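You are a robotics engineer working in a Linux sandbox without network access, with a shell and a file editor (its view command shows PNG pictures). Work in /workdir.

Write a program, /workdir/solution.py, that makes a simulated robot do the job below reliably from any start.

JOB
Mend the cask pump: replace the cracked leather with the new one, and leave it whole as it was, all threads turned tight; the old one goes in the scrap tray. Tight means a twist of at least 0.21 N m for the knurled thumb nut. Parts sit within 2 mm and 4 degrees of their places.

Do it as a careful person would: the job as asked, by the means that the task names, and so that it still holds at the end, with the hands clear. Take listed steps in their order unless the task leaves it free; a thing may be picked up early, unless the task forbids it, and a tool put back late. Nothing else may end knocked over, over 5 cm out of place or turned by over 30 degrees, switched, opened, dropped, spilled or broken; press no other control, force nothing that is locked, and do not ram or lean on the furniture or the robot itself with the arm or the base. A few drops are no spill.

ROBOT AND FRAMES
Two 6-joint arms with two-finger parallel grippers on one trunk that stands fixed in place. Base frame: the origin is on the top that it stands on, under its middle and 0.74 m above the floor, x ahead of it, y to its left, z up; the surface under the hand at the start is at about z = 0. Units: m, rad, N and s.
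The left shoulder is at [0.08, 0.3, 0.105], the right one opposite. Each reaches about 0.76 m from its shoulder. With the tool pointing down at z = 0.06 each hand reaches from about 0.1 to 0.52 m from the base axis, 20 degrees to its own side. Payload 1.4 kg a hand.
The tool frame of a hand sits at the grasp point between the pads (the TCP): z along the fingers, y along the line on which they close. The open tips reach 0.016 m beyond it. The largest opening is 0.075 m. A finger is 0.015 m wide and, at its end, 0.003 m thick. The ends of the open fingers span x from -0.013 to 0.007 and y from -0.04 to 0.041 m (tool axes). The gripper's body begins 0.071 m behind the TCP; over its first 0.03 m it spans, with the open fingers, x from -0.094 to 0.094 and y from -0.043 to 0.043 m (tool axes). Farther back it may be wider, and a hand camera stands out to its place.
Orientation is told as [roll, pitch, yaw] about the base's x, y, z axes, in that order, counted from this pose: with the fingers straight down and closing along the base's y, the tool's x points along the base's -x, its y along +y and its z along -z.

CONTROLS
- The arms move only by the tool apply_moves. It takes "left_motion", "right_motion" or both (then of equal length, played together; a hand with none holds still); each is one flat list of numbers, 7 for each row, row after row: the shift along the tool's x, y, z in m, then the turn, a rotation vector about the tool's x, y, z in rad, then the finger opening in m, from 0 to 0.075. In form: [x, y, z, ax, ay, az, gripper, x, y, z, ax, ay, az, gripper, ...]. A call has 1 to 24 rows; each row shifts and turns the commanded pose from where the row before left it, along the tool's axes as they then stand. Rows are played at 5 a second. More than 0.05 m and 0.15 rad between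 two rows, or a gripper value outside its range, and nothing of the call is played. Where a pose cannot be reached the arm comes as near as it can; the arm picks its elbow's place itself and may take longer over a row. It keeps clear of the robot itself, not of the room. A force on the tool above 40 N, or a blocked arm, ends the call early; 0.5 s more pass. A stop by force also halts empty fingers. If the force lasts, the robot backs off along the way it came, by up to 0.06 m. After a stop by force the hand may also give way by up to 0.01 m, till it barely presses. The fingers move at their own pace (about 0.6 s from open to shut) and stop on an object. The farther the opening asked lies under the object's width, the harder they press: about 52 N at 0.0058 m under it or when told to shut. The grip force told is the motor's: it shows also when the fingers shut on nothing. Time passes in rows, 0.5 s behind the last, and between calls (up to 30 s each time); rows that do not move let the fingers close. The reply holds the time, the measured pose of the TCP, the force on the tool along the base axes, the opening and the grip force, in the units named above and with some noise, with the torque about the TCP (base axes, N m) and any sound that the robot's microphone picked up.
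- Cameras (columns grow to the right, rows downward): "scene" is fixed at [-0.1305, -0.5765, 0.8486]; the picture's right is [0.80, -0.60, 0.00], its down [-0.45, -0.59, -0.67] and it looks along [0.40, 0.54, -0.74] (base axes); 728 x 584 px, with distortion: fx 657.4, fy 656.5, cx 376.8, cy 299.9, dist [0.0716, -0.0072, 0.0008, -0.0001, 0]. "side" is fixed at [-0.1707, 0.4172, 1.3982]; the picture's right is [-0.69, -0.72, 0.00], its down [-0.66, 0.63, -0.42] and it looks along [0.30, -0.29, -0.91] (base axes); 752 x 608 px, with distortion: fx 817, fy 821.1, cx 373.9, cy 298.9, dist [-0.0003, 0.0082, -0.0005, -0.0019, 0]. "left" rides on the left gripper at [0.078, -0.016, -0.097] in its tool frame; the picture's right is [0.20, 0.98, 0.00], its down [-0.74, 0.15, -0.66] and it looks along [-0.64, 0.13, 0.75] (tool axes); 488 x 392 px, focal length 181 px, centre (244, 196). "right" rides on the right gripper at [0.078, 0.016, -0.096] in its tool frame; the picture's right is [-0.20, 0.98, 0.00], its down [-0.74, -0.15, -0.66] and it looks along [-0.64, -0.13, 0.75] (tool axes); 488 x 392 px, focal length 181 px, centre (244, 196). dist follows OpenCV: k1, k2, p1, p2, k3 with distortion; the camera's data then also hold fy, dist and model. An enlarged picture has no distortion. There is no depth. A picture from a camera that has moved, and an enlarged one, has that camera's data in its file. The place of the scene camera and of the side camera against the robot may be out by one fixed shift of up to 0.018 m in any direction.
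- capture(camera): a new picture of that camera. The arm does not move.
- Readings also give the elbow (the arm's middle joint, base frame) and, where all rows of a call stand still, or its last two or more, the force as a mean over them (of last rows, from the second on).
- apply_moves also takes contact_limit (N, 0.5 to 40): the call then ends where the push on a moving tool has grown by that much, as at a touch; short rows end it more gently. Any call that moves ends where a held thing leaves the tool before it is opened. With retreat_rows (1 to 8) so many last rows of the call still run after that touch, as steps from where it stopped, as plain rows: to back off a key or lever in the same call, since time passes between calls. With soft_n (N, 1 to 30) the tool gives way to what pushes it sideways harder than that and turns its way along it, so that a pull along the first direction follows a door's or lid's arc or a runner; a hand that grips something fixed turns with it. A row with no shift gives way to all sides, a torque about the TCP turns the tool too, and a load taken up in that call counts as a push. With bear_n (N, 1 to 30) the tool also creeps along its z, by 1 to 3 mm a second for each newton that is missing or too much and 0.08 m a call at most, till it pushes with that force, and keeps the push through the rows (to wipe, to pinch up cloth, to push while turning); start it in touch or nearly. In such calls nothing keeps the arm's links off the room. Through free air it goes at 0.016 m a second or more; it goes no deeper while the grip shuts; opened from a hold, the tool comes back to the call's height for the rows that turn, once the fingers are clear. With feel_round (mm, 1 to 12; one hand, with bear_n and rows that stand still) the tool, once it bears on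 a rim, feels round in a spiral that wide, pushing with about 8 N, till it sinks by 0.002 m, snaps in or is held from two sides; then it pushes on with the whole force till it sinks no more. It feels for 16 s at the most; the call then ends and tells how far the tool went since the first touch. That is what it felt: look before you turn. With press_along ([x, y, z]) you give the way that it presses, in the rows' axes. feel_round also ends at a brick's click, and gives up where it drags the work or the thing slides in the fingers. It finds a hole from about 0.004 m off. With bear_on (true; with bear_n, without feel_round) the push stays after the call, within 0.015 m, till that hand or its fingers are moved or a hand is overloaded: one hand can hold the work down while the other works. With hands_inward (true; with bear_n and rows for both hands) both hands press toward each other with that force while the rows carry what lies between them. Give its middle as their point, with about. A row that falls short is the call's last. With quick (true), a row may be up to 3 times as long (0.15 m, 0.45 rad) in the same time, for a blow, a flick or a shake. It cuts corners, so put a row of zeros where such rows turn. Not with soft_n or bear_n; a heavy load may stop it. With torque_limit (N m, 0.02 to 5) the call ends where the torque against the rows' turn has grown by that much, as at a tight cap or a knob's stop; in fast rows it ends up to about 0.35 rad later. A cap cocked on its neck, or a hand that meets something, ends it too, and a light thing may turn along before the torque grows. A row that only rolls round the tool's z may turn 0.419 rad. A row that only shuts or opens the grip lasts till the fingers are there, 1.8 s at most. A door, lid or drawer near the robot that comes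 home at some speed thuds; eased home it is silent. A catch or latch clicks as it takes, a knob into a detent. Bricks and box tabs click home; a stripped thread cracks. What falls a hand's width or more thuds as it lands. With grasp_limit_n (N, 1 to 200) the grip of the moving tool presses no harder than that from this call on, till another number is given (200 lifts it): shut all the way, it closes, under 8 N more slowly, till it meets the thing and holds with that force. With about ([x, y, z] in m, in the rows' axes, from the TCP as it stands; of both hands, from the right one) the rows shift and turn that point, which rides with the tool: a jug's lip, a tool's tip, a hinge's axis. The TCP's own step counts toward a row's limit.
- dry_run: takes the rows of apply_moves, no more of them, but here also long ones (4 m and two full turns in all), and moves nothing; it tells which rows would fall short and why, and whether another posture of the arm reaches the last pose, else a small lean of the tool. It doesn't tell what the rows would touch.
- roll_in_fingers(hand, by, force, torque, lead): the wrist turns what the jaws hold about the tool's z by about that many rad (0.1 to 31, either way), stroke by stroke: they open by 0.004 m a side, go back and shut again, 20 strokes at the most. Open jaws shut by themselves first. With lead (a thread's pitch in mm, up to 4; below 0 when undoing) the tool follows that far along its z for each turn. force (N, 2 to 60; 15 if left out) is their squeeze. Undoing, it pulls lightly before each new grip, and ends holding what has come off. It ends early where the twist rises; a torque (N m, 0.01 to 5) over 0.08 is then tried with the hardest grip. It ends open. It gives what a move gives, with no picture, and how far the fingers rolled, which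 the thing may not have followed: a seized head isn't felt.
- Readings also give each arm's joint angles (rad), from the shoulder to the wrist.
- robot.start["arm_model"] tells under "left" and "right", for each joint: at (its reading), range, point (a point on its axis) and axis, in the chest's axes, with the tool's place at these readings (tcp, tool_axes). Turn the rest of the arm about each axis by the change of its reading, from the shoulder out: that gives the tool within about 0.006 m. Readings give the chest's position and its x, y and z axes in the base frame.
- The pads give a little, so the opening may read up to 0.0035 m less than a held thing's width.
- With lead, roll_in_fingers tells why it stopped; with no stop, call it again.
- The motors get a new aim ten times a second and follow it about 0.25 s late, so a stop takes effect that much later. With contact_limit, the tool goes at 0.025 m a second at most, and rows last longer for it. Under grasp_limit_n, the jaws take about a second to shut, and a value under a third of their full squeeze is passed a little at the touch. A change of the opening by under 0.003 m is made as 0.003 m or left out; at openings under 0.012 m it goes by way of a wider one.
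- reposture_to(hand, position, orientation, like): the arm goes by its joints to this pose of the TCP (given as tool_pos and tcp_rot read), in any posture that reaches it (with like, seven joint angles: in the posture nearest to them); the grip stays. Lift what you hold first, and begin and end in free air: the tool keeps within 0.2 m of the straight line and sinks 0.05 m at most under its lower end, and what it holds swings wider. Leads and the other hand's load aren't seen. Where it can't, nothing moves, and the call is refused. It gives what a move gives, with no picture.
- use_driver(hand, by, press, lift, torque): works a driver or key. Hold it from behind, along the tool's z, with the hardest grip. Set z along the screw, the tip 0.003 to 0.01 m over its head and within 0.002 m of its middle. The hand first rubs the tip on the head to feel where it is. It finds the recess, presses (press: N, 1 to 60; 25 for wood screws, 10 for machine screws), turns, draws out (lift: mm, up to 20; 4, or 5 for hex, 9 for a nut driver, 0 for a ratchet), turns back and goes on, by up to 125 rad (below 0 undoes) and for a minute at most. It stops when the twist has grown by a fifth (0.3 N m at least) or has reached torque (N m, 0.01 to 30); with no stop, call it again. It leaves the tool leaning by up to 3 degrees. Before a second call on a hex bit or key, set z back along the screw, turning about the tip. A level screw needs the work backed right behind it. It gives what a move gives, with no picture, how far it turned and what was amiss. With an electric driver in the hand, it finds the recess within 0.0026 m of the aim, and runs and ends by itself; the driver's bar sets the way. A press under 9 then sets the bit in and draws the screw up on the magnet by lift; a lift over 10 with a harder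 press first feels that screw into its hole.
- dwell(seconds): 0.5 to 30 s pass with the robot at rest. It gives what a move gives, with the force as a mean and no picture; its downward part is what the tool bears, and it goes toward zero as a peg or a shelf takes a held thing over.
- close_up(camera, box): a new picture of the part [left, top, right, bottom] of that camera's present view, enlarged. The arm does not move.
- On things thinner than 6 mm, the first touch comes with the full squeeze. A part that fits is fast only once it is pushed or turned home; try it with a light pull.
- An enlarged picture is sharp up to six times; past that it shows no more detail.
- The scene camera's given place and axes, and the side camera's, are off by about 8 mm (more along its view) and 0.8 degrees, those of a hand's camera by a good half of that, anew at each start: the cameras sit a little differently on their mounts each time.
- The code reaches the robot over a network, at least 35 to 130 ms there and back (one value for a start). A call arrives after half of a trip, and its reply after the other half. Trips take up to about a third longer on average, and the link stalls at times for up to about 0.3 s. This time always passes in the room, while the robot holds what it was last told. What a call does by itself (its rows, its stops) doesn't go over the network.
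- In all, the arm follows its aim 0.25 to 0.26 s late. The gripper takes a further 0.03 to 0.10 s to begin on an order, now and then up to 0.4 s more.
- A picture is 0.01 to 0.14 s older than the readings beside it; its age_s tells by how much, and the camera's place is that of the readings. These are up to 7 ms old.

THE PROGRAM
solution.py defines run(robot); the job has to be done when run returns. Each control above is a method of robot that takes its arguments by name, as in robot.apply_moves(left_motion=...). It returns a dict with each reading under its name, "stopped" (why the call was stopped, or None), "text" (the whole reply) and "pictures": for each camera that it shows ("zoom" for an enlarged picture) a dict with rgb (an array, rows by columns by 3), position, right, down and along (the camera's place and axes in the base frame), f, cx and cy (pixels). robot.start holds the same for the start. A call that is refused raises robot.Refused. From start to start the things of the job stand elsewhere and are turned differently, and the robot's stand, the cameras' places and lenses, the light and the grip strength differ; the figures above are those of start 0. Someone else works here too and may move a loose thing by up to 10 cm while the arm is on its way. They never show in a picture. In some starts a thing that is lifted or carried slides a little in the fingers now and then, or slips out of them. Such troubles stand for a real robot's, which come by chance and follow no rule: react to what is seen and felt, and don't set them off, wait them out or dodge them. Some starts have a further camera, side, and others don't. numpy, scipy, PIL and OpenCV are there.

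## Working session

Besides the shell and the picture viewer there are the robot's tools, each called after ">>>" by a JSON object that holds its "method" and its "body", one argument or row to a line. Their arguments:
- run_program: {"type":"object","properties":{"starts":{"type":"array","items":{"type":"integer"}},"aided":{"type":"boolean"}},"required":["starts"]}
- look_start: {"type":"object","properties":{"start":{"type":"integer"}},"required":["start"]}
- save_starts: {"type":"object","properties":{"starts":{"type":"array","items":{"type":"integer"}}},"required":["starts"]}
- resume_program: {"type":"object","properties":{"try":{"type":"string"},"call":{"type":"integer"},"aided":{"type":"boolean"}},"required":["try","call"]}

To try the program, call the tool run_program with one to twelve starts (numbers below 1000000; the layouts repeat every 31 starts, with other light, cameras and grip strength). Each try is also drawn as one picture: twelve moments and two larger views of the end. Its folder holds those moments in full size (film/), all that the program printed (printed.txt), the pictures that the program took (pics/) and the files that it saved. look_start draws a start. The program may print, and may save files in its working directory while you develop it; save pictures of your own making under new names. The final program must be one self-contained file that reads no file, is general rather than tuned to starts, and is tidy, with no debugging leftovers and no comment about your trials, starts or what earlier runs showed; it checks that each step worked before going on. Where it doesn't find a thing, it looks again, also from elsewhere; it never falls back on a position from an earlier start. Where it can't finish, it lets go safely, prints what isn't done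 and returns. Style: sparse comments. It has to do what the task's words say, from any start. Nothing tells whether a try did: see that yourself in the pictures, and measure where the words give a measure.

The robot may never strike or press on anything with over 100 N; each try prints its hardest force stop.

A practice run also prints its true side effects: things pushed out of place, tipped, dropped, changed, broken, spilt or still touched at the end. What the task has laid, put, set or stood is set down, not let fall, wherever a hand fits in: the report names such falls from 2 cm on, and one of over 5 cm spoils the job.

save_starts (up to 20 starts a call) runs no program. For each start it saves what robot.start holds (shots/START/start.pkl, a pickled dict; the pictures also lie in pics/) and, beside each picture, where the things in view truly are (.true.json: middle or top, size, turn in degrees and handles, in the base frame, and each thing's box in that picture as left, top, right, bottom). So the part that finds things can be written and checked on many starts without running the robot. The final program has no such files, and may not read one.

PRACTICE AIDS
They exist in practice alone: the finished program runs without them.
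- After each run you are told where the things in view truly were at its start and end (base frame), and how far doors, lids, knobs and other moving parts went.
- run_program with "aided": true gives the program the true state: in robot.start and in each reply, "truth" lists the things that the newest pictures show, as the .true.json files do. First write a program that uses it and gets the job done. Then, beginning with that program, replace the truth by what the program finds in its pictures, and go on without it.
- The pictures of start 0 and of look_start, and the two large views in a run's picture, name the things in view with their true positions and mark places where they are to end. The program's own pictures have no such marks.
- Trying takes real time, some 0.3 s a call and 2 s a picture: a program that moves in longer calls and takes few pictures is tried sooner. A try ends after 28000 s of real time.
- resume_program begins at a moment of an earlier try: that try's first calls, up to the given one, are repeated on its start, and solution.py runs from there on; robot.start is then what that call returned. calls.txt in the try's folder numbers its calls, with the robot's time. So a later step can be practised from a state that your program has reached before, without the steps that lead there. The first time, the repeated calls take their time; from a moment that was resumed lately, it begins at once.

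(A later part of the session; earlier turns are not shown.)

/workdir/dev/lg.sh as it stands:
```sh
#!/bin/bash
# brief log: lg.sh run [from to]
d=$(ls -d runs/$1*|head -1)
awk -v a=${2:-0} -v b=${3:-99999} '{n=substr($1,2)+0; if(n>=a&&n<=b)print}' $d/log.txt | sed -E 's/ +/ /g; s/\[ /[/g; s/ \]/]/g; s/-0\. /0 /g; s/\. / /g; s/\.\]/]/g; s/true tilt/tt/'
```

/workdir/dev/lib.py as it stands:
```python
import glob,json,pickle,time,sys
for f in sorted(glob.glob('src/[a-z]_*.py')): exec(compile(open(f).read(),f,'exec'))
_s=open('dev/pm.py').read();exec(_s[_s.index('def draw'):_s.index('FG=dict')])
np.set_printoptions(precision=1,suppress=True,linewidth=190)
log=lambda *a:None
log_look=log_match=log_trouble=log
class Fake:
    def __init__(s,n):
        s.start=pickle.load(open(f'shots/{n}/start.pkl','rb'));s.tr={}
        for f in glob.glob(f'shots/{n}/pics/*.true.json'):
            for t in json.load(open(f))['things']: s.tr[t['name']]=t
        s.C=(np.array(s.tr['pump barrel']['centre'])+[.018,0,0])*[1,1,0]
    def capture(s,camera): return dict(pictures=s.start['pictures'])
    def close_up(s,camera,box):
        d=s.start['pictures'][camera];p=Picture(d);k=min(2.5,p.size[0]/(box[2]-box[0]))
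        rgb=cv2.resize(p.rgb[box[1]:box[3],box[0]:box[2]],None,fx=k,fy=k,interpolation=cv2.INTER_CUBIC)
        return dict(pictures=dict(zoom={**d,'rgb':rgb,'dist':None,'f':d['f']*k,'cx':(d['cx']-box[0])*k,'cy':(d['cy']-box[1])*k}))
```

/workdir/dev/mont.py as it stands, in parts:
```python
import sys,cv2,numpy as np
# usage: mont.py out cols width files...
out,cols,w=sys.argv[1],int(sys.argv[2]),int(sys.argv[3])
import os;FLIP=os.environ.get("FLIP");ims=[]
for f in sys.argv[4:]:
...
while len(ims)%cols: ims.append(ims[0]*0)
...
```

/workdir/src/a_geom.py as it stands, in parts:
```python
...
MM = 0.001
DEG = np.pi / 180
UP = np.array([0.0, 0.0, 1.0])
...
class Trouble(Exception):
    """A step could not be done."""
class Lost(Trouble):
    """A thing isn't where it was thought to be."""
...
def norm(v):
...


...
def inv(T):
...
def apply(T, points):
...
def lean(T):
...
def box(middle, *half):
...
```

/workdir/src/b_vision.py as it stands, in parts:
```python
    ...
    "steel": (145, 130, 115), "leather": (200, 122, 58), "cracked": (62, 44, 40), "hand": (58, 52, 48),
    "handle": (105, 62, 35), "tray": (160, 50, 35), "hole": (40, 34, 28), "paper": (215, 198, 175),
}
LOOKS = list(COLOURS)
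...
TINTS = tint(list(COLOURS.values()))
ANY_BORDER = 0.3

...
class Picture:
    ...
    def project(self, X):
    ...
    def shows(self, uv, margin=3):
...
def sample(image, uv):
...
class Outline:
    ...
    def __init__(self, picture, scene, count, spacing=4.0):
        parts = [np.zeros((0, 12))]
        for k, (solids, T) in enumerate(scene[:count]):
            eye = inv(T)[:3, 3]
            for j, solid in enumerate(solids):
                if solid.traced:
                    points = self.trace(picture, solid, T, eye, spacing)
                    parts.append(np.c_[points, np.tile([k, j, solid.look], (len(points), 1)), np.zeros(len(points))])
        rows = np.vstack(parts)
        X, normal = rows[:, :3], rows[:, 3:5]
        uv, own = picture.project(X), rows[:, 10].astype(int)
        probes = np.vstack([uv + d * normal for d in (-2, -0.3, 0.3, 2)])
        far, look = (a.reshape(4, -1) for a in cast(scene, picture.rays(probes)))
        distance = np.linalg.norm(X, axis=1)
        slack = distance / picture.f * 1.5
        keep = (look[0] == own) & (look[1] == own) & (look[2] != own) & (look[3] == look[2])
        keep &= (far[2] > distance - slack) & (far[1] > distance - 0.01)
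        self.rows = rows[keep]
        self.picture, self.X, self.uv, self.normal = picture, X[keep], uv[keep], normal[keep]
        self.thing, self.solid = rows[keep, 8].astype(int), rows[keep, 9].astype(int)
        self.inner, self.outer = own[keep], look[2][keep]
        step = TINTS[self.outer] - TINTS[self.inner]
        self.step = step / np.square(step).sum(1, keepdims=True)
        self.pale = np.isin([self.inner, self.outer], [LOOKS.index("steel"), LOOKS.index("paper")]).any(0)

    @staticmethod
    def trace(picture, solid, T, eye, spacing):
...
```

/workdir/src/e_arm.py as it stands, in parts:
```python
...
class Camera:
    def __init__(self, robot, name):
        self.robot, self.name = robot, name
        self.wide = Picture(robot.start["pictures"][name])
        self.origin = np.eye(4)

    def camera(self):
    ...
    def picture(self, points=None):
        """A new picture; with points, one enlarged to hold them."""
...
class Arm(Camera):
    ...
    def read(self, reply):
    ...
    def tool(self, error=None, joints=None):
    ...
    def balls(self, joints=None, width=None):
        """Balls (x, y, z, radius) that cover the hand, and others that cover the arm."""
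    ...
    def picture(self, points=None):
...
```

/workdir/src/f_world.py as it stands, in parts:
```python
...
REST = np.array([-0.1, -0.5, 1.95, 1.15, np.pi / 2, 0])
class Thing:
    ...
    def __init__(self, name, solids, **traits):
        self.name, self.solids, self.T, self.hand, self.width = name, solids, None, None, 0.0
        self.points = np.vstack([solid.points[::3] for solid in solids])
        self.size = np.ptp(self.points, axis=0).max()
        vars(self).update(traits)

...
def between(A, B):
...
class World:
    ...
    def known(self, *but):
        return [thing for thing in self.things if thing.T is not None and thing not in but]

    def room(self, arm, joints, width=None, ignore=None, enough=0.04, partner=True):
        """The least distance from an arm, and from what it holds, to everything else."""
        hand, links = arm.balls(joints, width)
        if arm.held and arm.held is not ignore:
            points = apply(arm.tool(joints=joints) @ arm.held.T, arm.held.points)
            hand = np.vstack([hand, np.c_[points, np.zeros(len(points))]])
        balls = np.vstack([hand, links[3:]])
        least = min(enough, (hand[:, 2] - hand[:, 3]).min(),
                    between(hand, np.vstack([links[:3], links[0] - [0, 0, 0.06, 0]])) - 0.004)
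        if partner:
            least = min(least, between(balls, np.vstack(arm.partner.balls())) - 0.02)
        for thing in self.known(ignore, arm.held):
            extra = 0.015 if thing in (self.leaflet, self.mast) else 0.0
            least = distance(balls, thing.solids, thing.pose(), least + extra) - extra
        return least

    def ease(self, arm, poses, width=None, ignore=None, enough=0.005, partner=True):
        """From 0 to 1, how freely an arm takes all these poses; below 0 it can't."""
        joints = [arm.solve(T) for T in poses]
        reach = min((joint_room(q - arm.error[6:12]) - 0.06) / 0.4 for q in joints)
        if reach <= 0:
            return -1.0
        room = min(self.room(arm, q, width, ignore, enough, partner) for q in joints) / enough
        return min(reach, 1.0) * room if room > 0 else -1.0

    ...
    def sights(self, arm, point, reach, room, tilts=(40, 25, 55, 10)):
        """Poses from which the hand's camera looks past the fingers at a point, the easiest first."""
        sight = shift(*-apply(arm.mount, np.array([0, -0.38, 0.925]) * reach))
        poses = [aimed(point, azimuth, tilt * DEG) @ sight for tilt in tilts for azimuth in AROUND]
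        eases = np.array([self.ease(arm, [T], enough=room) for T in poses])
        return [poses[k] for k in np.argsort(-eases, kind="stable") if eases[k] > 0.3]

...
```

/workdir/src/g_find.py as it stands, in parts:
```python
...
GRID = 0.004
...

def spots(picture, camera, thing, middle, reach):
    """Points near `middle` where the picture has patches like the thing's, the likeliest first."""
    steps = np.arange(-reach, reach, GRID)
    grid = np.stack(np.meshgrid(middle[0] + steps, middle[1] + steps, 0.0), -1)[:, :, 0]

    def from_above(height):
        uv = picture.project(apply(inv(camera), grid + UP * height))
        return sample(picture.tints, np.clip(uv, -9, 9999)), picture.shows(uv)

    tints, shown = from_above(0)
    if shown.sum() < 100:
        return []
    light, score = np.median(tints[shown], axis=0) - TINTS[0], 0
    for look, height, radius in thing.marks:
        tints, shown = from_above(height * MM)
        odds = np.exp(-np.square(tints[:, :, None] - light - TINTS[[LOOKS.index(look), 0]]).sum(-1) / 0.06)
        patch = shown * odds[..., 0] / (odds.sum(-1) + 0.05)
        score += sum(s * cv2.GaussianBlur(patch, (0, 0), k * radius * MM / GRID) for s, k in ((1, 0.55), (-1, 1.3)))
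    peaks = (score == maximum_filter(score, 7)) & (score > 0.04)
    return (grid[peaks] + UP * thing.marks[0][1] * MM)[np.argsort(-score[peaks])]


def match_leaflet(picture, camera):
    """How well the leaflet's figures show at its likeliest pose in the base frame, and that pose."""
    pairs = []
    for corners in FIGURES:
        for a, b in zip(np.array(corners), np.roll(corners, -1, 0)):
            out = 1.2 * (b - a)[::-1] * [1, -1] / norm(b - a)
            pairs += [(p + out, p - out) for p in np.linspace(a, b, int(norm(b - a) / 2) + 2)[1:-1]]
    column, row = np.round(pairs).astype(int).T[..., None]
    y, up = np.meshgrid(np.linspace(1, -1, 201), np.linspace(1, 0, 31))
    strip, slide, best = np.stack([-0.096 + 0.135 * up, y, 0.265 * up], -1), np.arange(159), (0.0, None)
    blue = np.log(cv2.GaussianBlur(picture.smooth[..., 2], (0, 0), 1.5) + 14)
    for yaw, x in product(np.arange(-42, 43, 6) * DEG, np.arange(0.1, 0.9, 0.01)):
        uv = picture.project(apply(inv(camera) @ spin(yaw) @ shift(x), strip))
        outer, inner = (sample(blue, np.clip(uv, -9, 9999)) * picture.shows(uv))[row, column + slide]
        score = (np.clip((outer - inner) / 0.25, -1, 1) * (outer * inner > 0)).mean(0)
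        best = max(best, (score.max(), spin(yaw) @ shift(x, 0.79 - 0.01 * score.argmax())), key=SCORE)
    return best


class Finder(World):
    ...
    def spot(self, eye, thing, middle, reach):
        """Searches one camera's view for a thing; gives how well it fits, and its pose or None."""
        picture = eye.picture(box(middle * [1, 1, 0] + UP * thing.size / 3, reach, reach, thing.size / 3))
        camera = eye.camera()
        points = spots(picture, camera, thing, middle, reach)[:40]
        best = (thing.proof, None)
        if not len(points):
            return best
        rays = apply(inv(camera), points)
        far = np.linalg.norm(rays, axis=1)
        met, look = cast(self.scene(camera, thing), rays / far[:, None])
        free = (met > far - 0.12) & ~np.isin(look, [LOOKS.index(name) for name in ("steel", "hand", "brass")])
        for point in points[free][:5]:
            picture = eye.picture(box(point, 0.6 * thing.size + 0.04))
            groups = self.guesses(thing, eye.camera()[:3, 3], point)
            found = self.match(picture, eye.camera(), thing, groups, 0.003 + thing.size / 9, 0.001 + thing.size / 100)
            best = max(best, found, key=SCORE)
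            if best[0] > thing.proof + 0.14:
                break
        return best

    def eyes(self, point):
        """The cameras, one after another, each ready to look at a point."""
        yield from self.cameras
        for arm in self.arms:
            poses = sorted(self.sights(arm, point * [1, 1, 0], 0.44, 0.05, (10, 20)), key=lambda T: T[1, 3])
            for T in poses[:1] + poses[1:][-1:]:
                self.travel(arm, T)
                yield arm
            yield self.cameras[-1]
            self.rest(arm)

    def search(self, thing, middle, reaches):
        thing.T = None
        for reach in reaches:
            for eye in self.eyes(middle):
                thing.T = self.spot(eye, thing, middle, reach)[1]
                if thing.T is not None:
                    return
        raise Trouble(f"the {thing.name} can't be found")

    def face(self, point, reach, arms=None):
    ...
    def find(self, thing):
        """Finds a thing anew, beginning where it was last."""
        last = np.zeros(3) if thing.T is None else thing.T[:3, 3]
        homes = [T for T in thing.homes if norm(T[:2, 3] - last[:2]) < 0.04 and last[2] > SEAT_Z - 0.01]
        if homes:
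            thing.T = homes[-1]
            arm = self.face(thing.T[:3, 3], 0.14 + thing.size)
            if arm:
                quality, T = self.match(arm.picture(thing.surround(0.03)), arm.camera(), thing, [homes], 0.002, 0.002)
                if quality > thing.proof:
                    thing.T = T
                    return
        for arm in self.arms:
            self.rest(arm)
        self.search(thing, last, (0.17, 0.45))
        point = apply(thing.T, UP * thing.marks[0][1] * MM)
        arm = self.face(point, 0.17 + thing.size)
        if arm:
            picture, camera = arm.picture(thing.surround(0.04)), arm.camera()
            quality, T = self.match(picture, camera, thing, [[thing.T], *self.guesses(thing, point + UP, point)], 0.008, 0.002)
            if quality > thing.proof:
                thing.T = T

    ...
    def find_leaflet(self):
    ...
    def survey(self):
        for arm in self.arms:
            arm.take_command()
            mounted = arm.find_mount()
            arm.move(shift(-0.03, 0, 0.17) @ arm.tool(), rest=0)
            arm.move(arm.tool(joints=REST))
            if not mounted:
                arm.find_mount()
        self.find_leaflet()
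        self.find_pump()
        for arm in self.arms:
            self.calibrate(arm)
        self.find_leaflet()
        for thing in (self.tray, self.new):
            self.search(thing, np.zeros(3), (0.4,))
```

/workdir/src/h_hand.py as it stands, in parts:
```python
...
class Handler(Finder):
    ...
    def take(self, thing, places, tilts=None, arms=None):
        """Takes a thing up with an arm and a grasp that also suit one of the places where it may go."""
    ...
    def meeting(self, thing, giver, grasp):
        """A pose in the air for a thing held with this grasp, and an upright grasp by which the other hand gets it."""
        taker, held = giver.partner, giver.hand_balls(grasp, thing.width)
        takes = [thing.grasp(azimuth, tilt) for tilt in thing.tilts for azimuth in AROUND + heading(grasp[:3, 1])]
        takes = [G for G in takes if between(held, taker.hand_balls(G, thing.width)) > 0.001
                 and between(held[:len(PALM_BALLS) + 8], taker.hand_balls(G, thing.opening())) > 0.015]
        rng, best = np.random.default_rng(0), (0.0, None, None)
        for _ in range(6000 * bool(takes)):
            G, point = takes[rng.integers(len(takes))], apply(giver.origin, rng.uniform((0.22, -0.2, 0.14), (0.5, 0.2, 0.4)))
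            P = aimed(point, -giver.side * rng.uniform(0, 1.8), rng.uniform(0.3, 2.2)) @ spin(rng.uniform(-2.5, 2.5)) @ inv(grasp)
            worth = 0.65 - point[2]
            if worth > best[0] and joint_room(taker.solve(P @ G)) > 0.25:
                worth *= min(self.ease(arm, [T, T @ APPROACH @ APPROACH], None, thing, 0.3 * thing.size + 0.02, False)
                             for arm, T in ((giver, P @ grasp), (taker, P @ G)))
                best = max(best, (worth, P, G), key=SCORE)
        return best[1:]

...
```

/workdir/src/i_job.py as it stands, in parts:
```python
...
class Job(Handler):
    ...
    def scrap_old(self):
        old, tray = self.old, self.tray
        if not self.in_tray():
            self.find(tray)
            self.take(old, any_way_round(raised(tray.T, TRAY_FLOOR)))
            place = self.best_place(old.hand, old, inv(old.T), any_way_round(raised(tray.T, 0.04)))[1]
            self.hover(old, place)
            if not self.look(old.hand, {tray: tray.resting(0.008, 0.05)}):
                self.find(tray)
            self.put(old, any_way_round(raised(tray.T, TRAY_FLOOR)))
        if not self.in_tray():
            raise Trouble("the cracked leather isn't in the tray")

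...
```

View /workdir/runs/028_start15/film.png

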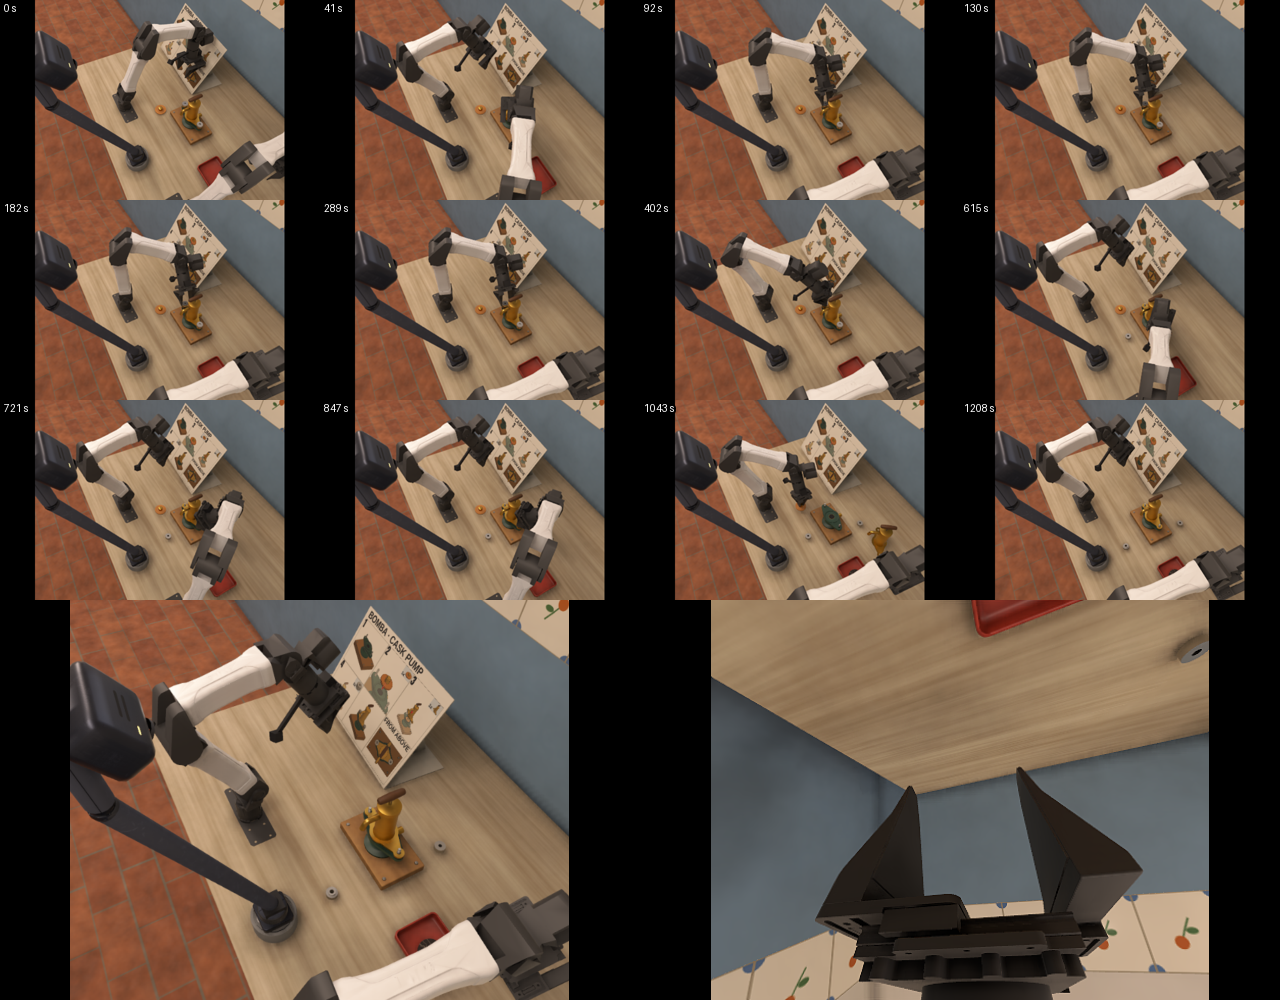

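```bash
cd /workdir && R=runs/028_start15; python dev/mont.py /tmp/a.jpg 3 560 $R/match0790.jpg $R/match0798.jpg $R/fit0381.jpg $R/fit0382.jpg $R/fit0393.jpg $R/fit077*.jpg | head; ls $R/fit07[6-9]*; dev/lg.sh 028 377 394 | cut -c1-200;  dev/lg.sh 028 628 782 | grep look | cut -c1-200
```

```text
runs/028_start15/fit0766.jpg
runs/028_start15/fit0770.jpg
runs/028_start15/fit0773.jpg
[377 523s] pull 6.1 [-0.3 0.5 -2.1]
[381 532s] look l FAIL q0.85/128 [-0.2 -0.3 -0.3] | nut q0.35/19 d[0 0.1 -0.3 3.5 -0.4 0] at[-135.8 -10 9.6] lean 1.1 err[0.3 -1.1 1.1] tt 1
[382 532s] look l FAIL q0.84/129 [-0.3 -0.3 -0.6] | nut q0.00/13 d[0 0 0.3 2.5 -0.5 0] at[-135.4 -9.6 9.6] lean 1.0 err[0.7 -0.8 1.1] tt 1
[384 534s] look l OK q0.85/126 [-0.3 0.2 -0.9] | nut q0.85/19 d[0 0.1 -0.3 3.2 -0.3 0] at[-133.5 -15.6 15.4] lean 0.4 err[0.6 -1.5 0.9] tt 1
[386 535s] look l OK q0.74/132 [0 0 -0.1] | nut q0.69/51 d[0 0 -0.1 -7.2 1.8 -0] at[-134.9 -11.1 6.3] lean 0.4 err[0 -1.2 -0.2] tt 0
[387 537s] lowered nut [-0.1 -1.2 0.1 -0.5 0.1 -0.7] [-2.3 1.9 5.3]
[387 537s] lowered nut [-0.1 -1.2 0.1 -0.5 0.1 -0.7] [-2.3 1.9 5.3]
[393 543s] look l OK q0.98/131 [-0.5 -0.3 -0.4] | nut q0.67/81 d[0.1 -1 0.2 -3.6 0.9 0.2] at[-132.6 -14.8 0.2] lean 0.2 err[0.4 -0.8 -0.3] tt 0
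[393 543s] strokes right 45 40 120 14.4
[631 906s] look r OK q0.96/113 [1 -0.9 0.3] | nut q0.73/26 d[0.1 0.1 0.5 9 -11 -0] at[126.1 -73.6 10.4] lean 0.2 err[0.1 0.4 -0.1] tt 1
[633 907s] look r OK q0.99/136 [0.1 -0.1 -0.1] | nut q0.69/58 d[-0.1 0 -0.2 2.7 -3.6 0] at[125.2 -72 3.1] lean 0.4 err[0.3 1 -0.4] tt 1
[638 912s] look r OK q0.97/129 [0.4 -0.2 -0.4] | nut q0.82/76 d[0.1 0.1 0.1 3.1 -5.1 -0.3] at[128.4 -69.2 0.1] lean 0.3 err[0.4 0.8 -0.4] tt 0
[640 918s] look r OK q0.81/26 [-0.2 0 -0.3] | barrel q0.93/152 d[1.1 0.3 0.2 -1.2 -0.6 -0.5] at[0.8 0.2 75.2] lean 0.1 err[1.1 0.3 0.2] tt 0
[643 920s] look r OK q0.90/30 [-0.3 0 -0.3] | barrel q0.86/192 d[-0.4 0 0.1 0.7 -0.5 2.7] at[0.5 0.2 75.3] lean 0.1 err[0.7 0.2 0.3] tt 0
[651 933s] look r OK q0.00/0 [0 0 0] | barrel q0.78/197 d[-1.5 0 1.5 16.5 10.3 -0.9] at[148.1 -194.9 31.4] lean 0.4 err[1.2 0.4 0.6] tt 2
[653 934s] look r OK q0.00/0 [0 0 -0] | barrel q0.85/192 d[-0.1 -0.1 -0.1 2.8 4.7 0.1] at[149 -192.5 33.4] lean 0.2 err[1.2 0.2 0.5] tt 1
[655 936s] look r OK q0.00/0 [0 0 -0] | barrel q0.87/195 d[0 0.1 0 1.6 3.1 0.8] at[149.3 -192.1 6.6] lean 0.2 err[1.5 -0.5 0.7] tt 1
[662 944s] look r OK q0.00/0 [0 -0.1 0.2] | barrel q0.95/164 d[-0.2 0.9 -0.1 -1.5 -2 12.2] at[152.5 -189.7 -0.1] lean 0.1 err[0.1 0 -0] tt 0
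[679 989s] look r OK q0.90/189 [0.6 -0.2 -0.3] | cracked leather q0.80/30 d[-0.1 0.5 0 -0.2 -1.5 -0.2] at[-0.1 0.5 70] lean 0.1 err[-0.2 0.5 -0.3] tt 0
[682 992s] look r OK q0.90/304 [1.2 0 0.3] | cracked leather q0.68/53 d[0 0.1 0 0.1 -0.3 -0] at[-0.1 0.6 70] lean 0.1 err[-0.1 0.6 -0.3] tt 0
[692 1010s] look r OK q0.00/0 [0 0 0] | cracked leather q0.80/55 d[-0.1 1 1.2 -6.9 3.1 0.1] at[-37.3 -273.4 71.5] lean 1.1 err[-0.1 -3.5 -0.8] tt 1
[693 1010s] look r OK q0.00/0 [0.3 -0.1 0.7] | tray q0.91/121 d[1.8 -1.4 0 0.2 -0.4 18.5] at[-40.3 -273.6 0] lean 0.2 err[-0.2 -3.5 0] tt 0
[695 1012s] look r OK q0.00/0 [0 0 0] | cracked leather q0.96/51 d[-0.1 0.8 -0.2 8.8 0.7 0] at[-40.6 -273.5 34] lean 0.3 err[1.5 -3.5 -1.2] tt 1
[697 1014s] look r OK q0.00/0 [0 0 0] | cracked leather q0.91/74 d[-0.2 0.3 0 -4.5 1.9 0.1] at[-40.3 -273.3 11.7] lean 0.6 err[1.8 -3.3 -0.6] tt 1
[703 1021s] look r OK q0.00/0 [-0.1 0 -0.2] | cracked leather q0.86/94 d[-0.4 0 0.1 2 -3.1 -0.1] at[-40.7 -273.1 4.1] lean 0.3 err[1.4 -3 -0.1] tt 0
[706 1030s] look l OK q0.95/88 [0.2 0.1 0.1] | new leather q1.00/59 d[0.2 -1.6 0 1.5 0.2 0.1] at[-91.5 141.4 -0.5] lean 0.3 err[0.5 -1.6 -0.7] tt 0
[709 1033s] look l OK q0.99/120 [-0.1 -0.3 0.3] | new leather q0.94/103 d[-0.3 -0.3 0 0.5 -0.6 -0.3] at[-91.8 141.1 -0.4] lean 0.3 err[0.2 -1.9 -0.7] tt 0
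[717 1048s] look l OK q0.92/190 [-0.2 0.7 -0.3] | new leather q0.75/61 d[0.4 1 0.3 10.1 -2.9 0] at[1.7 1.3 99.4] lean 1.0 err[-0.4 -0.9 -1.8] tt 1
[719 1050s] look l OK q0.92/331 [0.3 0.4 0] | new leather q0.81/84 d[0.5 0.3 0.1 4.3 -0.7 -0.4] at[1.4 0.2 78.6] lean 0.6 err[0.4 -0.8 -0.6] tt 1
[729 1061s] look l OK q0.92/403 [0.2 0 -0.4] | new leather q0.99/74 d[0.1 0.3 0 -0.2 -1.5 -0.1] at[-0.1 0.4 70] lean 0.1 err[-0.1 -0.6 -0.3] tt 0
[733 1069s] look l OK q0.00/0 [0 0 -0.3] | barrel q0.93/176 d[1.5 1.3 0.1 0.7 0 8.5] at[154.4 -189.5 0] lean 0.1 err[1.9 0 0] tt 0
[736 1072s] look l OK q0.00/0 [0 0 -0.4] | barrel q0.94/174 d[-0.2 0.1 0 0.3 0.1 1] at[154.2 -189.3 0] lean 0.1 err[1.8 0.2 0.1] tt 0
[746 1087s] look l OK q0.00/0 [0 0 0] | barrel q0.97/172 d[-0.5 0.1 1.8 -0.6 5.4 -0.7] at[-2.3 2 109.1] lean 1.1 err[2.1 0 2.4] tt 1
[748 1092s] look r OK q0.96/285 [0.3 -0.6 -0.6] | barrel q0.92/142 d[-1.1 0.1 -1.6 5.4 -11.3 -7.1] at[-3.8 2.6 105.9] lean 1.0 err[0.9 0.4 0.1] tt 1
[756 1099s] look r OK q0.94/268 [0 0.1 -0.1] | barrel q0.92/151 d[-0.1 0 -0.2 0.7 -0.2 -0.3] at[-1.8 -1.1 97.2] lean 0.1 err[0.7 0 0.3] tt 0
[766 1112s] look l OK q0.88/33 [-0.3 -0.3 -0.1] | barrel q0.92/138 d[1 0.5 0.7 0.6 6 -1.6] at[0 -0.4 75.7] lean 0.3 err[0.7 0.5 0.8] tt 0
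[770 1126s] look l OK q0.95/143 [1 0.2 -0.1] | nut q0.88/40 d[-0.5 -0.2 0 0.4 -1.3 0] at[-132.6 -15.3 0.2] lean 0.2 err[0.4 -1.3 -0.3] tt 0
[773 1129s] look l OK q0.96/50 [0.7 0 0.4] | nut q0.79/77 d[0.3 0.2 0 2.5 0.4 0.1] at[-132.6 -14.9 0.1] lean 0.0 err[0.4 -0.9 -0.4] tt 0
```

View /tmp/a.jpg

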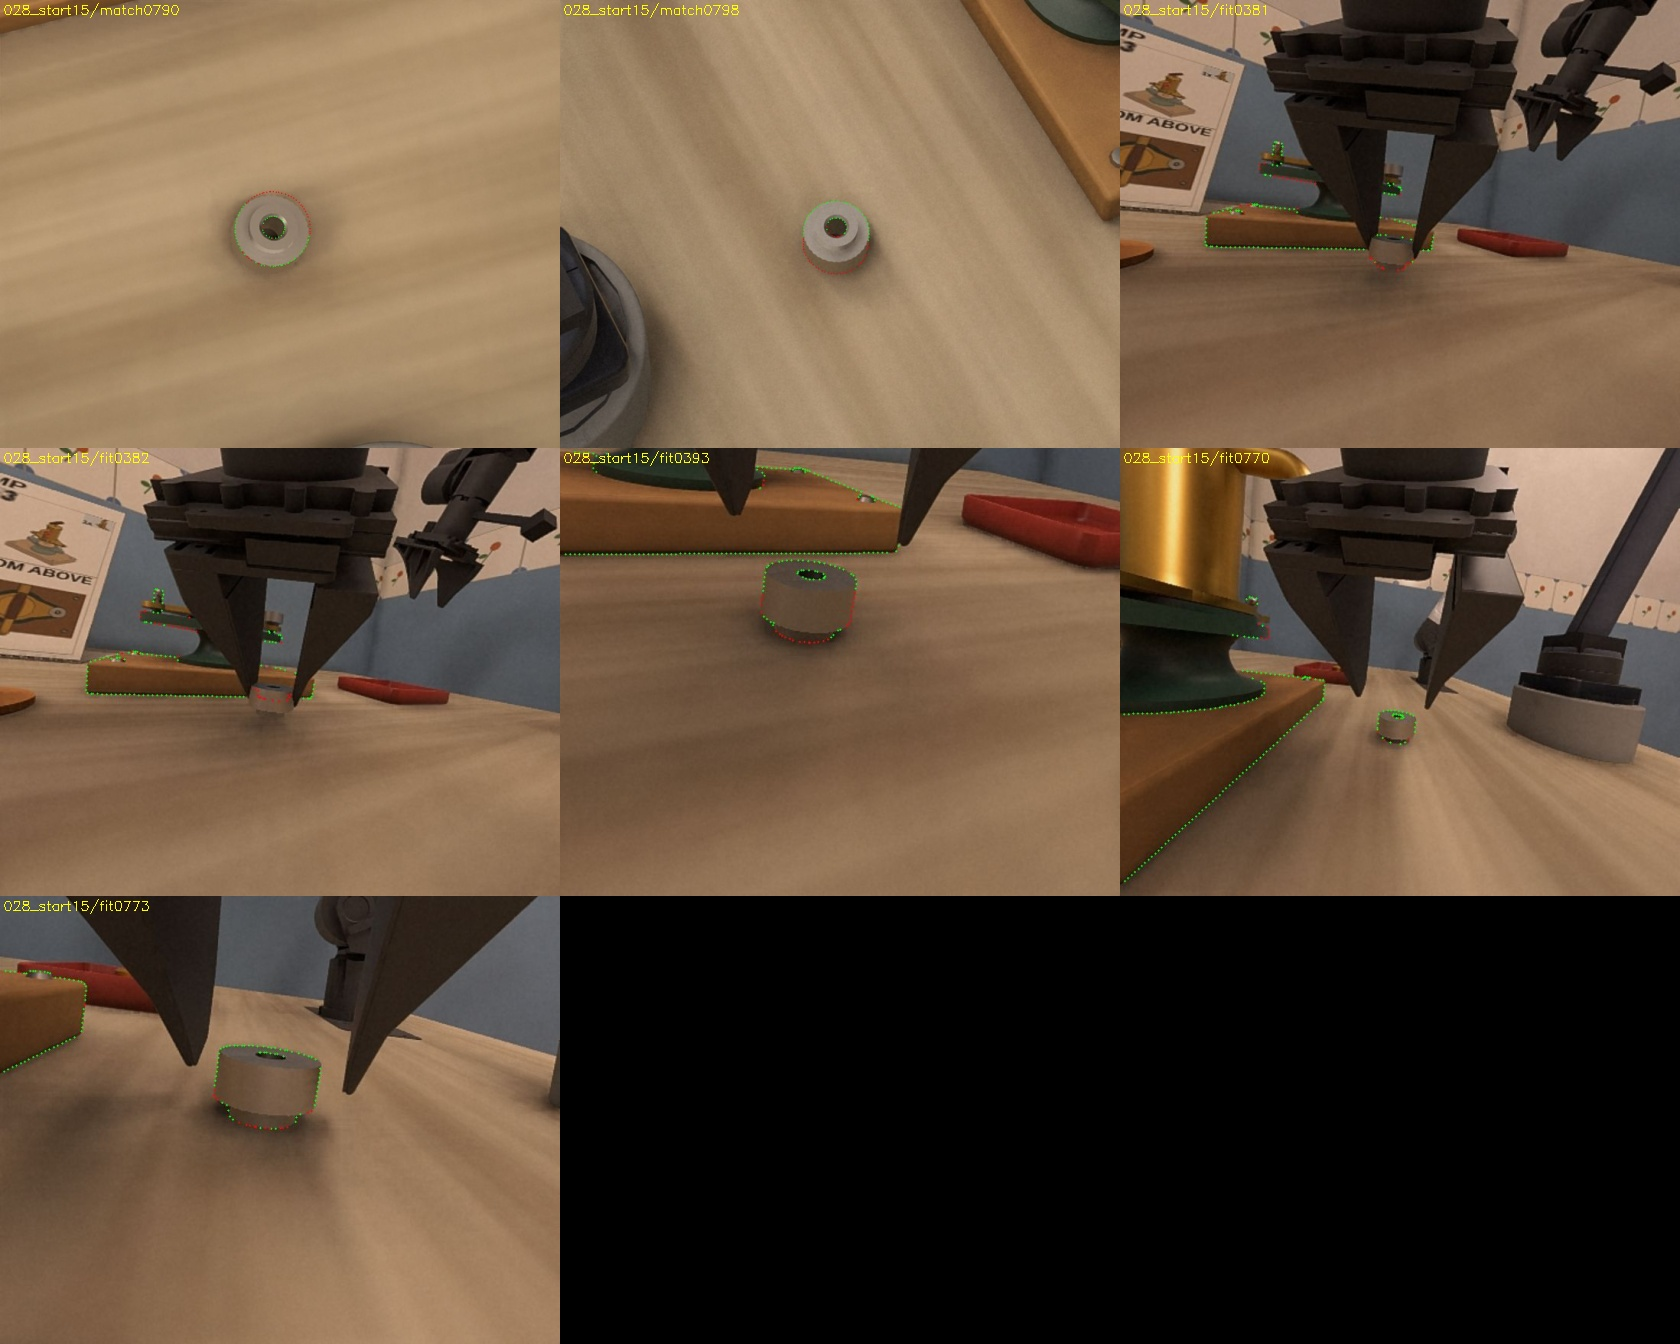

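```bash
cd /workdir && cat > dev/ed.py <<'E'
def edit(p,*pairs):
    p='src/'+p if '/' not in p else p;s=open(p).read()
    for a,b in zip(pairs[::2],pairs[1::2]):
        assert s.count(a)==1,(p,s.count(a),a)
        s=s.replace(a,b)
    open(p,'w').write(s)
def span(p,a,b,new):
    p='src/'+p if '/' not in p else p;s=open(p).read();i=s.index(a);j=s.index(b,i) if b else len(s)
    open(p,'w').write(s[:i]+new+s[j:])
E
python - <<'E'
exec(open('dev/ed.py').read())
edit('b_vision.py','ANY_BORDER = 0.3','ANY_BORDER = 0.22',
'''LOOKS.index("paper")]).any(0)
''','''LOOKS.index("paper")]).any(0)
        self.pale &= self.inner != LOOKS.index("hole")
''','"hole": (40, 34, 28)','"hole": (70, 60, 50)')
edit('f_world.py','''ignore=None, enough=0.04, partner=True):''','''ignore=None, enough=0.04, partner=None):''',
'''        if partner:
            least = min(least, between(balls, np.vstack(arm.partner.balls())) - 0.02)
''','''        least = min(least, between(balls, np.vstack(arm.partner.balls(partner))) - 0.02)
''','''enough=0.005, partner=True):
        """From 0 to 1, how freely an arm takes all these poses; below 0 it can't."""''','''enough=0.005, partner=REST):
        """From 0 to 1, how freely an arm takes all these poses with the other at rest; below 0 it can't."""''',
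'''        eases = np.array([self.ease(arm, [T], enough=room) for T in poses])''',
'''        eases = np.array([self.ease(arm, [T], enough=room, partner=None if arm.partner.held else REST) for T in poses])''')
edit('h_hand.py',', 0.3 * thing.size + 0.02, False)',', 0.3 * thing.size + 0.02)')
edit('i_job.py','''            self.find(tray)
            self.take(old''','''            self.take(old''')
span('g_find.py','def spots','def match_leaflet','''def spots(picture, camera, thing, middle, reach, before=None):
    """Points near `middle` where the picture has patches like the thing's, the likeliest first.
    With an earlier picture, only patches count that have changed since."""
    steps = np.arange(-reach, reach, GRID)
    grid = np.stack(np.meshgrid(middle[0] + steps, middle[1] + steps, 0.0), -1)[:, :, 0]

    def from_above(picture, height):
        uv = picture.project(apply(inv(camera), grid + UP * height * MM))
        tints, shown = sample(picture.tints, np.clip(uv, -9, 9999)), picture.shows(uv)
        light = np.median(tints[shown], axis=0) - TINTS[0] if shown.any() else 0
        return tints - light, shown

    score = 0
    for look, height, radius in thing.marks:
        tints, shown = from_above(picture, height)
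        own, table = (np.exp(-np.square(tints - TINTS[k]).sum(-1) / 0.06) for k in (LOOKS.index(look), 0))
        patch = shown * np.maximum(own - table, 0) / (own + table + 0.05)
        if before:
            patch *= np.clip(np.linalg.norm(tints - from_above(before, height)[0], axis=-1) / 0.08 - 0.5, 0, 1)
        score += sum(s * cv2.GaussianBlur(patch, (0, 0), k * radius * MM / GRID) for s, k in ((1, 0.55), (-1, 1.3)))
    peaks = (score == maximum_filter(score, 7)) & (score > 0.03)
    return (grid[peaks] + UP * thing.marks[0][1] * MM)[np.argsort(-score[peaks])]


''')
edit('g_find.py','spots(picture, camera, thing, middle, reach)[:40]','spots(picture, camera, thing, middle, reach, thing in self.nuts and eye.before)[:40]',
'''            poses = sorted(self.sights(arm, point * [1, 1, 0], 0.44, 0.05, (10, 20)), key=lambda T: T[1, 3])
''','''            poses = [T for reach in (0.42, 0.34) for T in self.sights(arm, point * [1, 1, 0], reach, 0.04, (-5, 10, 25))]
            poses.sort(key=lambda T: T[0, 3])
''','''        thing.T = None
        for reach in reaches:
            for eye in self.eyes(middle):
                thing.T = self.spot(eye, thing, middle, reach)[1]
                if thing.T is not None:
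                    return
        raise Trouble(f"the {thing.name} can't be found")
''','''        thing.missing = True
        for eye in self.eyes(middle):
            for reach in reaches:
                T = self.spot(eye, thing, middle, reach)[1]
                if T is not None:
                    thing.T, thing.missing = T, False
                    return
        raise Lost(thing, "can't be found")
''','''        self.find_leaflet()
        for thing in (self.tray''','''        self.find_leaflet()
        for eye in self.cameras:
            eye.before = eye.picture(box(np.zeros(3), 0.35, 0.45, 0))
        for thing in (self.tray''','''                if quality > thing.proof:
                    thing.T = T
                    return''','''                if quality > thing.proof:
                    thing.T, thing.missing = T, False
                    return''')
edit('e_arm.py','        self.origin = np.eye(4)\n','        self.origin, self.before = np.eye(4), None\n')
edit('f_world.py','if thing.T is not None and thing not in but]','if thing.T is not None and not thing.missing and thing not in but]',
'        self.points = np.vstack([solid.points[::3]','        self.missing = False\n        self.points = np.vstack([solid.points[::3]')
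E
python dev/build.py
```

```text
(no output)
```

>>> {"method": "run_program", "body": {
  "starts": [0,3,25,8],
  "aided": true
}}

```text
start 0: the program ran to its end; ended at 44 s after 25 calls; force stops 0; side effects: none; picture: runs/029_start0/film.png
truly, at the start (base frame, m): new leather middle [0.154, 0.122, 0.01], turned -126.0 degrees; pump barrel middle [0.239, -0.05, 0.151], turned -90.0 degrees; knurled thumb nut middle [0.257, 0.014, 0.089], turned -90.0 degrees; knurled thumb nut middle [0.257, -0.114, 0.089], turned -90.0 degrees; scrap top [0.217, -0.32, 0.004], turned -90.0 degrees; leaflet middle [0.516, 0.344, 0.133], turned -82.0 degrees; scrap tray middle [0.217, -0.32, 0.011], turned -90.0 degrees
truly, at the end (base frame, m): new leather middle [0.154, 0.122, 0.01], turned -126.0 degrees; pump barrel middle [0.239, -0.05, 0.151], turned -90.0 degrees; knurled thumb nut middle [0.257, 0.014, 0.089], turned -90.0 degrees; knurled thumb nut middle [0.257, -0.114, 0.089], turned -90.0 degrees; scrap top [0.217, -0.32, 0.004], turned -90.0 degrees; scrap tray middle [0.217, -0.32, 0.011], turned -90.0 degrees; leaflet middle [0.516, 0.344, 0.133], turned -82.0 degrees
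GAVE UP the right hand's camera doesn't find the pump

start 3: the program ran to its end; ended at 20 s after 16 calls; force stops 0; side effects: none; picture: runs/029_start3/film.png
truly, at the start (base frame, m): new leather middle [0.279, 0.383, 0.01], turned 28.0 degrees; pump barrel middle [0.239, 0.15, 0.151], turned -90.0 degrees; knurled thumb nut middle [0.257, 0.214, 0.089], turned -90.0 degrees; knurled thumb nut middle [0.257, 0.086, 0.089], turned -90.0 degrees; scrap top [0.217, -0.12, 0.004], turned -90.0 degrees; leaflet middle [0.509, 0.535, 0.133], turned -85.0 degrees; scrap tray middle [0.217, -0.12, 0.011], turned -90.0 degrees
truly, at the end (base frame, m): new leather middle [0.279, 0.383, 0.01], turned 28.0 degrees; pump barrel middle [0.239, 0.15, 0.151], turned -90.0 degrees; knurled thumb nut middle [0.257, 0.214, 0.089], turned -90.0 degrees; knurled thumb nut middle [0.257, 0.086, 0.089], turned -90.0 degrees; scrap top [0.217, -0.12, 0.004], turned -90.0 degrees; scrap tray middle [0.217, -0.12, 0.011], turned -90.0 degrees; leaflet middle [0.509, 0.535, 0.133], turned -85.0 degrees
GAVE UP the left hand's camera doesn't find the pump

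start 25: the program ran to its end; ended at 20 s after 16 calls; force stops 0; side effects: cask pump leaflet is still touched; picture: runs/029_start25/film.png
truly, at the start (base frame, m): new leather middle [0.322, 0.061, 0.01], turned 65.0 degrees; pump barrel middle [0.189, 0.1, 0.151], turned -90.0 degrees; knurled thumb nut middle [0.207, 0.164, 0.089], turned -90.0 degrees; knurled thumb nut middle [0.207, 0.036, 0.089], turned -90.0 degrees; scrap top [0.167, -0.17, 0.004], turned -90.0 degrees; leaflet middle [0.398, 0.472, 0.133], turned -104.0 degrees; scrap tray middle [0.167, -0.17, 0.011], turned -90.0 degrees
truly, at the end (base frame, m): new leather middle [0.322, 0.061, 0.01], turned 65.0 degrees; pump barrel middle [0.189, 0.1, 0.151], turned -90.0 degrees; knurled thumb nut middle [0.207, 0.164, 0.089], turned -90.0 degrees; knurled thumb nut middle [0.207, 0.036, 0.089], turned -90.0 degrees; scrap top [0.167, -0.17, 0.004], turned -90.0 degrees; scrap tray middle [0.167, -0.17, 0.011], turned -90.0 degrees; leaflet middle [0.328, 0.552, 0.133], turned -112.0 degrees
GAVE UP the left hand's camera doesn't find the pump

start 8: the program crashed; ended at 59 s after 40 calls; force stops 0; side effects: none; picture: runs/029_start8/film.png
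truly, at the start (base frame, m): new leather middle [0.229, 0.171, 0.01], turned -118.0 degrees; pump barrel middle [0.289, 0.0, 0.151], turned -90.0 degrees; knurled thumb nut middle [0.307, 0.064, 0.089], turned -90.0 degrees; knurled thumb nut middle [0.307, -0.064, 0.089], turned -90.0 degrees; scrap top [0.267, -0.27, 0.004], turned -90.0 degrees; leaflet middle [0.553, 0.204, 0.133], turned -104.0 degrees; scrap tray middle [0.267, -0.27, 0.011], turned -90.0 degrees
truly, at the end (base frame, m): new leather middle [0.229, 0.171, 0.01], turned -118.0 degrees; pump barrel middle [0.289, 0.0, 0.151], turned -90.0 degrees; knurled thumb nut middle [0.307, 0.064, 0.089], turned -90.0 degrees; knurled thumb nut middle [0.307, -0.064, 0.089], turned -90.0 degrees; scrap top [0.267, -0.27, 0.004], turned -90.0 degrees; scrap tray middle [0.267, -0.27, 0.011], turned -90.0 degrees; leaflet middle [0.553, 0.204, 0.133], turned -104.0 degrees
Traceback (most recent call last):
  File "solution.py", line 1734, in run
    open(f'state{k+1}.pkl','wb').write(zlib.compress(pickle.dumps(state(job))))
                                                     ~~~~~~~~~~~~^^^^^^^^^^^^
_pickle.PicklingError: Can't pickle <class '<run_path>.Picture'>: import of module '<run_path>' failed
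```

```bash
cd /workdir && for s in 0 3 25 8; do dev/lg.sh 029_start$s | cut -c1-220; done; ls runs/029_start25/film; python - <<'E'
exec(open('dev/lib.py').read())
r=Fake(25);j=Job(r);a=j.arms[0];print(a.chain.foot*1000,a.tool()[:3,3]*1000,a.tool(joints=REST)[:3,3]*1000,180-lean(a.tool(joints=REST))/DEG)
print([ (s,round(Fake(s).start['arm_model']['left']['point'][0][0],3),round(Fake(s).start['arm_model']['left']['point'][0][1],3)) for s in range(0,31,3)])
E
```

```text
[0 0s] STEP 0 survey cpu 1
[12 15s] leaflet [(0.88, array([506.7, 344.9]), 6), (0.93, array([521 , 386.8]), 12), (0.78, array([496.8, 343.8]), 6), (0.26, array([638.6, -238.1]), -6)] [[0.516, 0.344, 0.133]]
[14 15s] match pump from [-170.7 417.2 1398.2] q0.94 at [253.2 -54 4.2] lean 0 yaw -0 
[16 15s] match pump from [-130.5 -576.5 848.6] q0.53 at [269.1 -18.6 0.5] lean 1 yaw 2 
[17 15s] match pump from [-130.5 -576.5 848.6] q0.26 at [498.6 325.7 0.7] lean 0 yaw 87 
[18 15s] match pump from [-130.5 -576.5 848.6] q0.25 at [379.3 75.9 0] lean 1 yaw 114 
[19 15s] match pump from [-130.5 -576.5 848.6] q0.11 at [600.8 292 -1.2] lean 1 yaw -90 
[20 15s] match pump from [-130.5 -576.5 848.6] q0.26 at [496.2 344.9 -0.7] lean 2 yaw 175 
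[22 36s] look l OK q0.96/134 [-7.1 -1.4 -3] | barrel q0.96/92 d[0 0 0 -0.1 0.2 0.1] at[0 0 75] lean 0.0 err[0.3 0 0.1] tt 0
[24 39s] look l OK q0.93/107 [2.4 1.7 0.1] | barrel q0.90/121 d[-0.1 0.1 0 0 0.1 0.3] at[-0.1 0.1 75] lean 0.0 err[0.2 0.1 0] tt 0
[25 44s] TROUBLE the right hand's camera doesn't find the pump ['run:1733', 'survey:1174', 'calibrate:1160']
[0 0s] STEP 0 survey cpu 0
[12 14s] leaflet [(0.93, array([524.6, 557.9]), 6), (0.56, array([502 , 485.1]), 6), (0.71, array([506.8, 535.9]), 6), (0.28, array([700., -210]), 0)] [[0.509, 0.535, 0.133]]
[14 14s] match pump from [-245.3 306.5 1458.8] q0.88 at [283.4 160.8 3.1] lean 0 yaw 0 
[16 14s] match pump from [-236.2 -487.7 768.1] q0.91 at [264.9 126.1 4.2] lean 1 yaw -1 
[16 14s] TROUBLE the left hand's camera doesn't find the pump ['run:1733', 'survey:1174', 'calibrate:1160']
[0 0s] STEP 0 survey cpu 1
[12 15s] leaflet [(0.44, array([508.4, 782.8]), 12), (0.54, array([324.5, 578]), -18), (0.23, array([443 , 503.3]), -24), (0.28, array([678.4, -242.2]), -6)] [[0.398, 0.472, 0.133]]
[14 15s] match pump from [-797.1 -560 710.9] q0.83 at [218.9 97.1 9.2] lean 0 yaw -1 
[16 15s] match pump from [-256.6 -344.5 899.2] q0.97 at [209.8 117.8 8.5] lean 1 yaw 0 
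[16 15s] TROUBLE the left hand's camera doesn't find the pump ['run:1733', 'survey:1174', 'calibrate:1160']
[0 0s] STEP 0 survey cpu 1
[12 14s] leaflet [(0.88, array([543.7, 201.3]), -12), (0.83, array([571.6, 236.3]), -12), (0.75, array([526.5, 226.2]), -6), (0.32, array([728.8, -226.5]), -12)] [[0.553, 0.204, 0.133]]
[14 14s] match pump from [-37.5 245.2 1028.8] q0.92 at [308.1 -7.9 8.8] lean 0 yaw 0 
[16 14s] match pump from [-557 -625.7 914.1] q0.48 at [334.1 34.4 2] lean 1 yaw 2 
[17 14s] match pump from [-557 -625.7 914.1] q0.47 at [333.5 34.4 2] lean 2 yaw 2 
[18 14s] match pump from [-557 -625.7 914.1] q0.24 at [516.3 174 -1] lean 1 yaw -58 
[19 14s] match pump from [-557 -625.7 914.1] q0.19 at [664.5 131.1 -1.2] lean 1 yaw -89 
[20 14s] match pump from [-557 -625.7 914.1] q0.07 at [726.1 -201.9 0.2] lean 0 yaw -73 
[22 35s] look l OK q0.97/142 [-3 -12.3 -0.4] | barrel q0.97/94 d[0 0 0 -0.1 0.1 0] at[0 0 75] lean 0.0 err[0.3 0 0] tt 0
[24 38s] look l OK q0.95/105 [3.2 3.1 0.7] | barrel q0.93/121 d[-0.1 0.1 0 -0.1 0.2 0.2] at[-0.1 0.1 75] lean 0.0 err[0.3 0.1 0] tt 0
[27 47s] look r OK q0.98/138 [1.6 -8.1 0.5] | barrel q0.98/88 d[0 0 0 0 0.1 -0] at[0 0.1 75] lean 0.0 err[0.3 0.1 0] tt 0
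[29 50s] look r OK q0.98/151 [1.8 -1.4 -0.3] | barrel q0.96/125 d[0 -0.1 0 0.1 0.1 -0.3] at[-0.1 0 75] lean 0.0 err[0.3 0 0] tt 0
[34 54s] leaflet [(0.89, array([543.7, 201.3]), -12), (0.81, array([551.4, 189.5]), -12), (0.71, array([520.2, 209.5]), -18), (0.28, array([600 , -102.9]), -24)] [[0.553, 0.204, 0.133]]
[38 54s] match tray from [-345.3 253.4 1020] q0.99 at [-39 -271.5 -1.8] lean 1 yaw 0 err[1 -1.6 -1.8] tt 0
[40 54s] match new leather from [-345.3 253.4 1020] q0.99 at [-77.8 170.9 -0.2] lean 0 yaw 0 err[0.3 -0.1 -0.5] tt 0
00_0s.png
01_0s.png
02_7s.png
03_7s.png
04_7s.png
05_15s.png
06_15s.png
07_16s.png
08_16s.png
09_16s.png
10_20s.png
11_20s.png
[ 60. 300.   0.] [388.6 221.3 126.8] [274.5 321.5 197.2] 31.030973265985978
[(0, 0.06, 0.3), (3, 0.06, 0.3), (6, 0.06, 0.3), (9, 0.06, 0.3), (12, 0.06, 0.3), (15, 0.06, 0.3), (18, 0.06, 0.3), (21, 0.06, 0.3), (24, 0.06, 0.3), (27, 0.06, 0.3), (30, 0.06, 0.3)]
```

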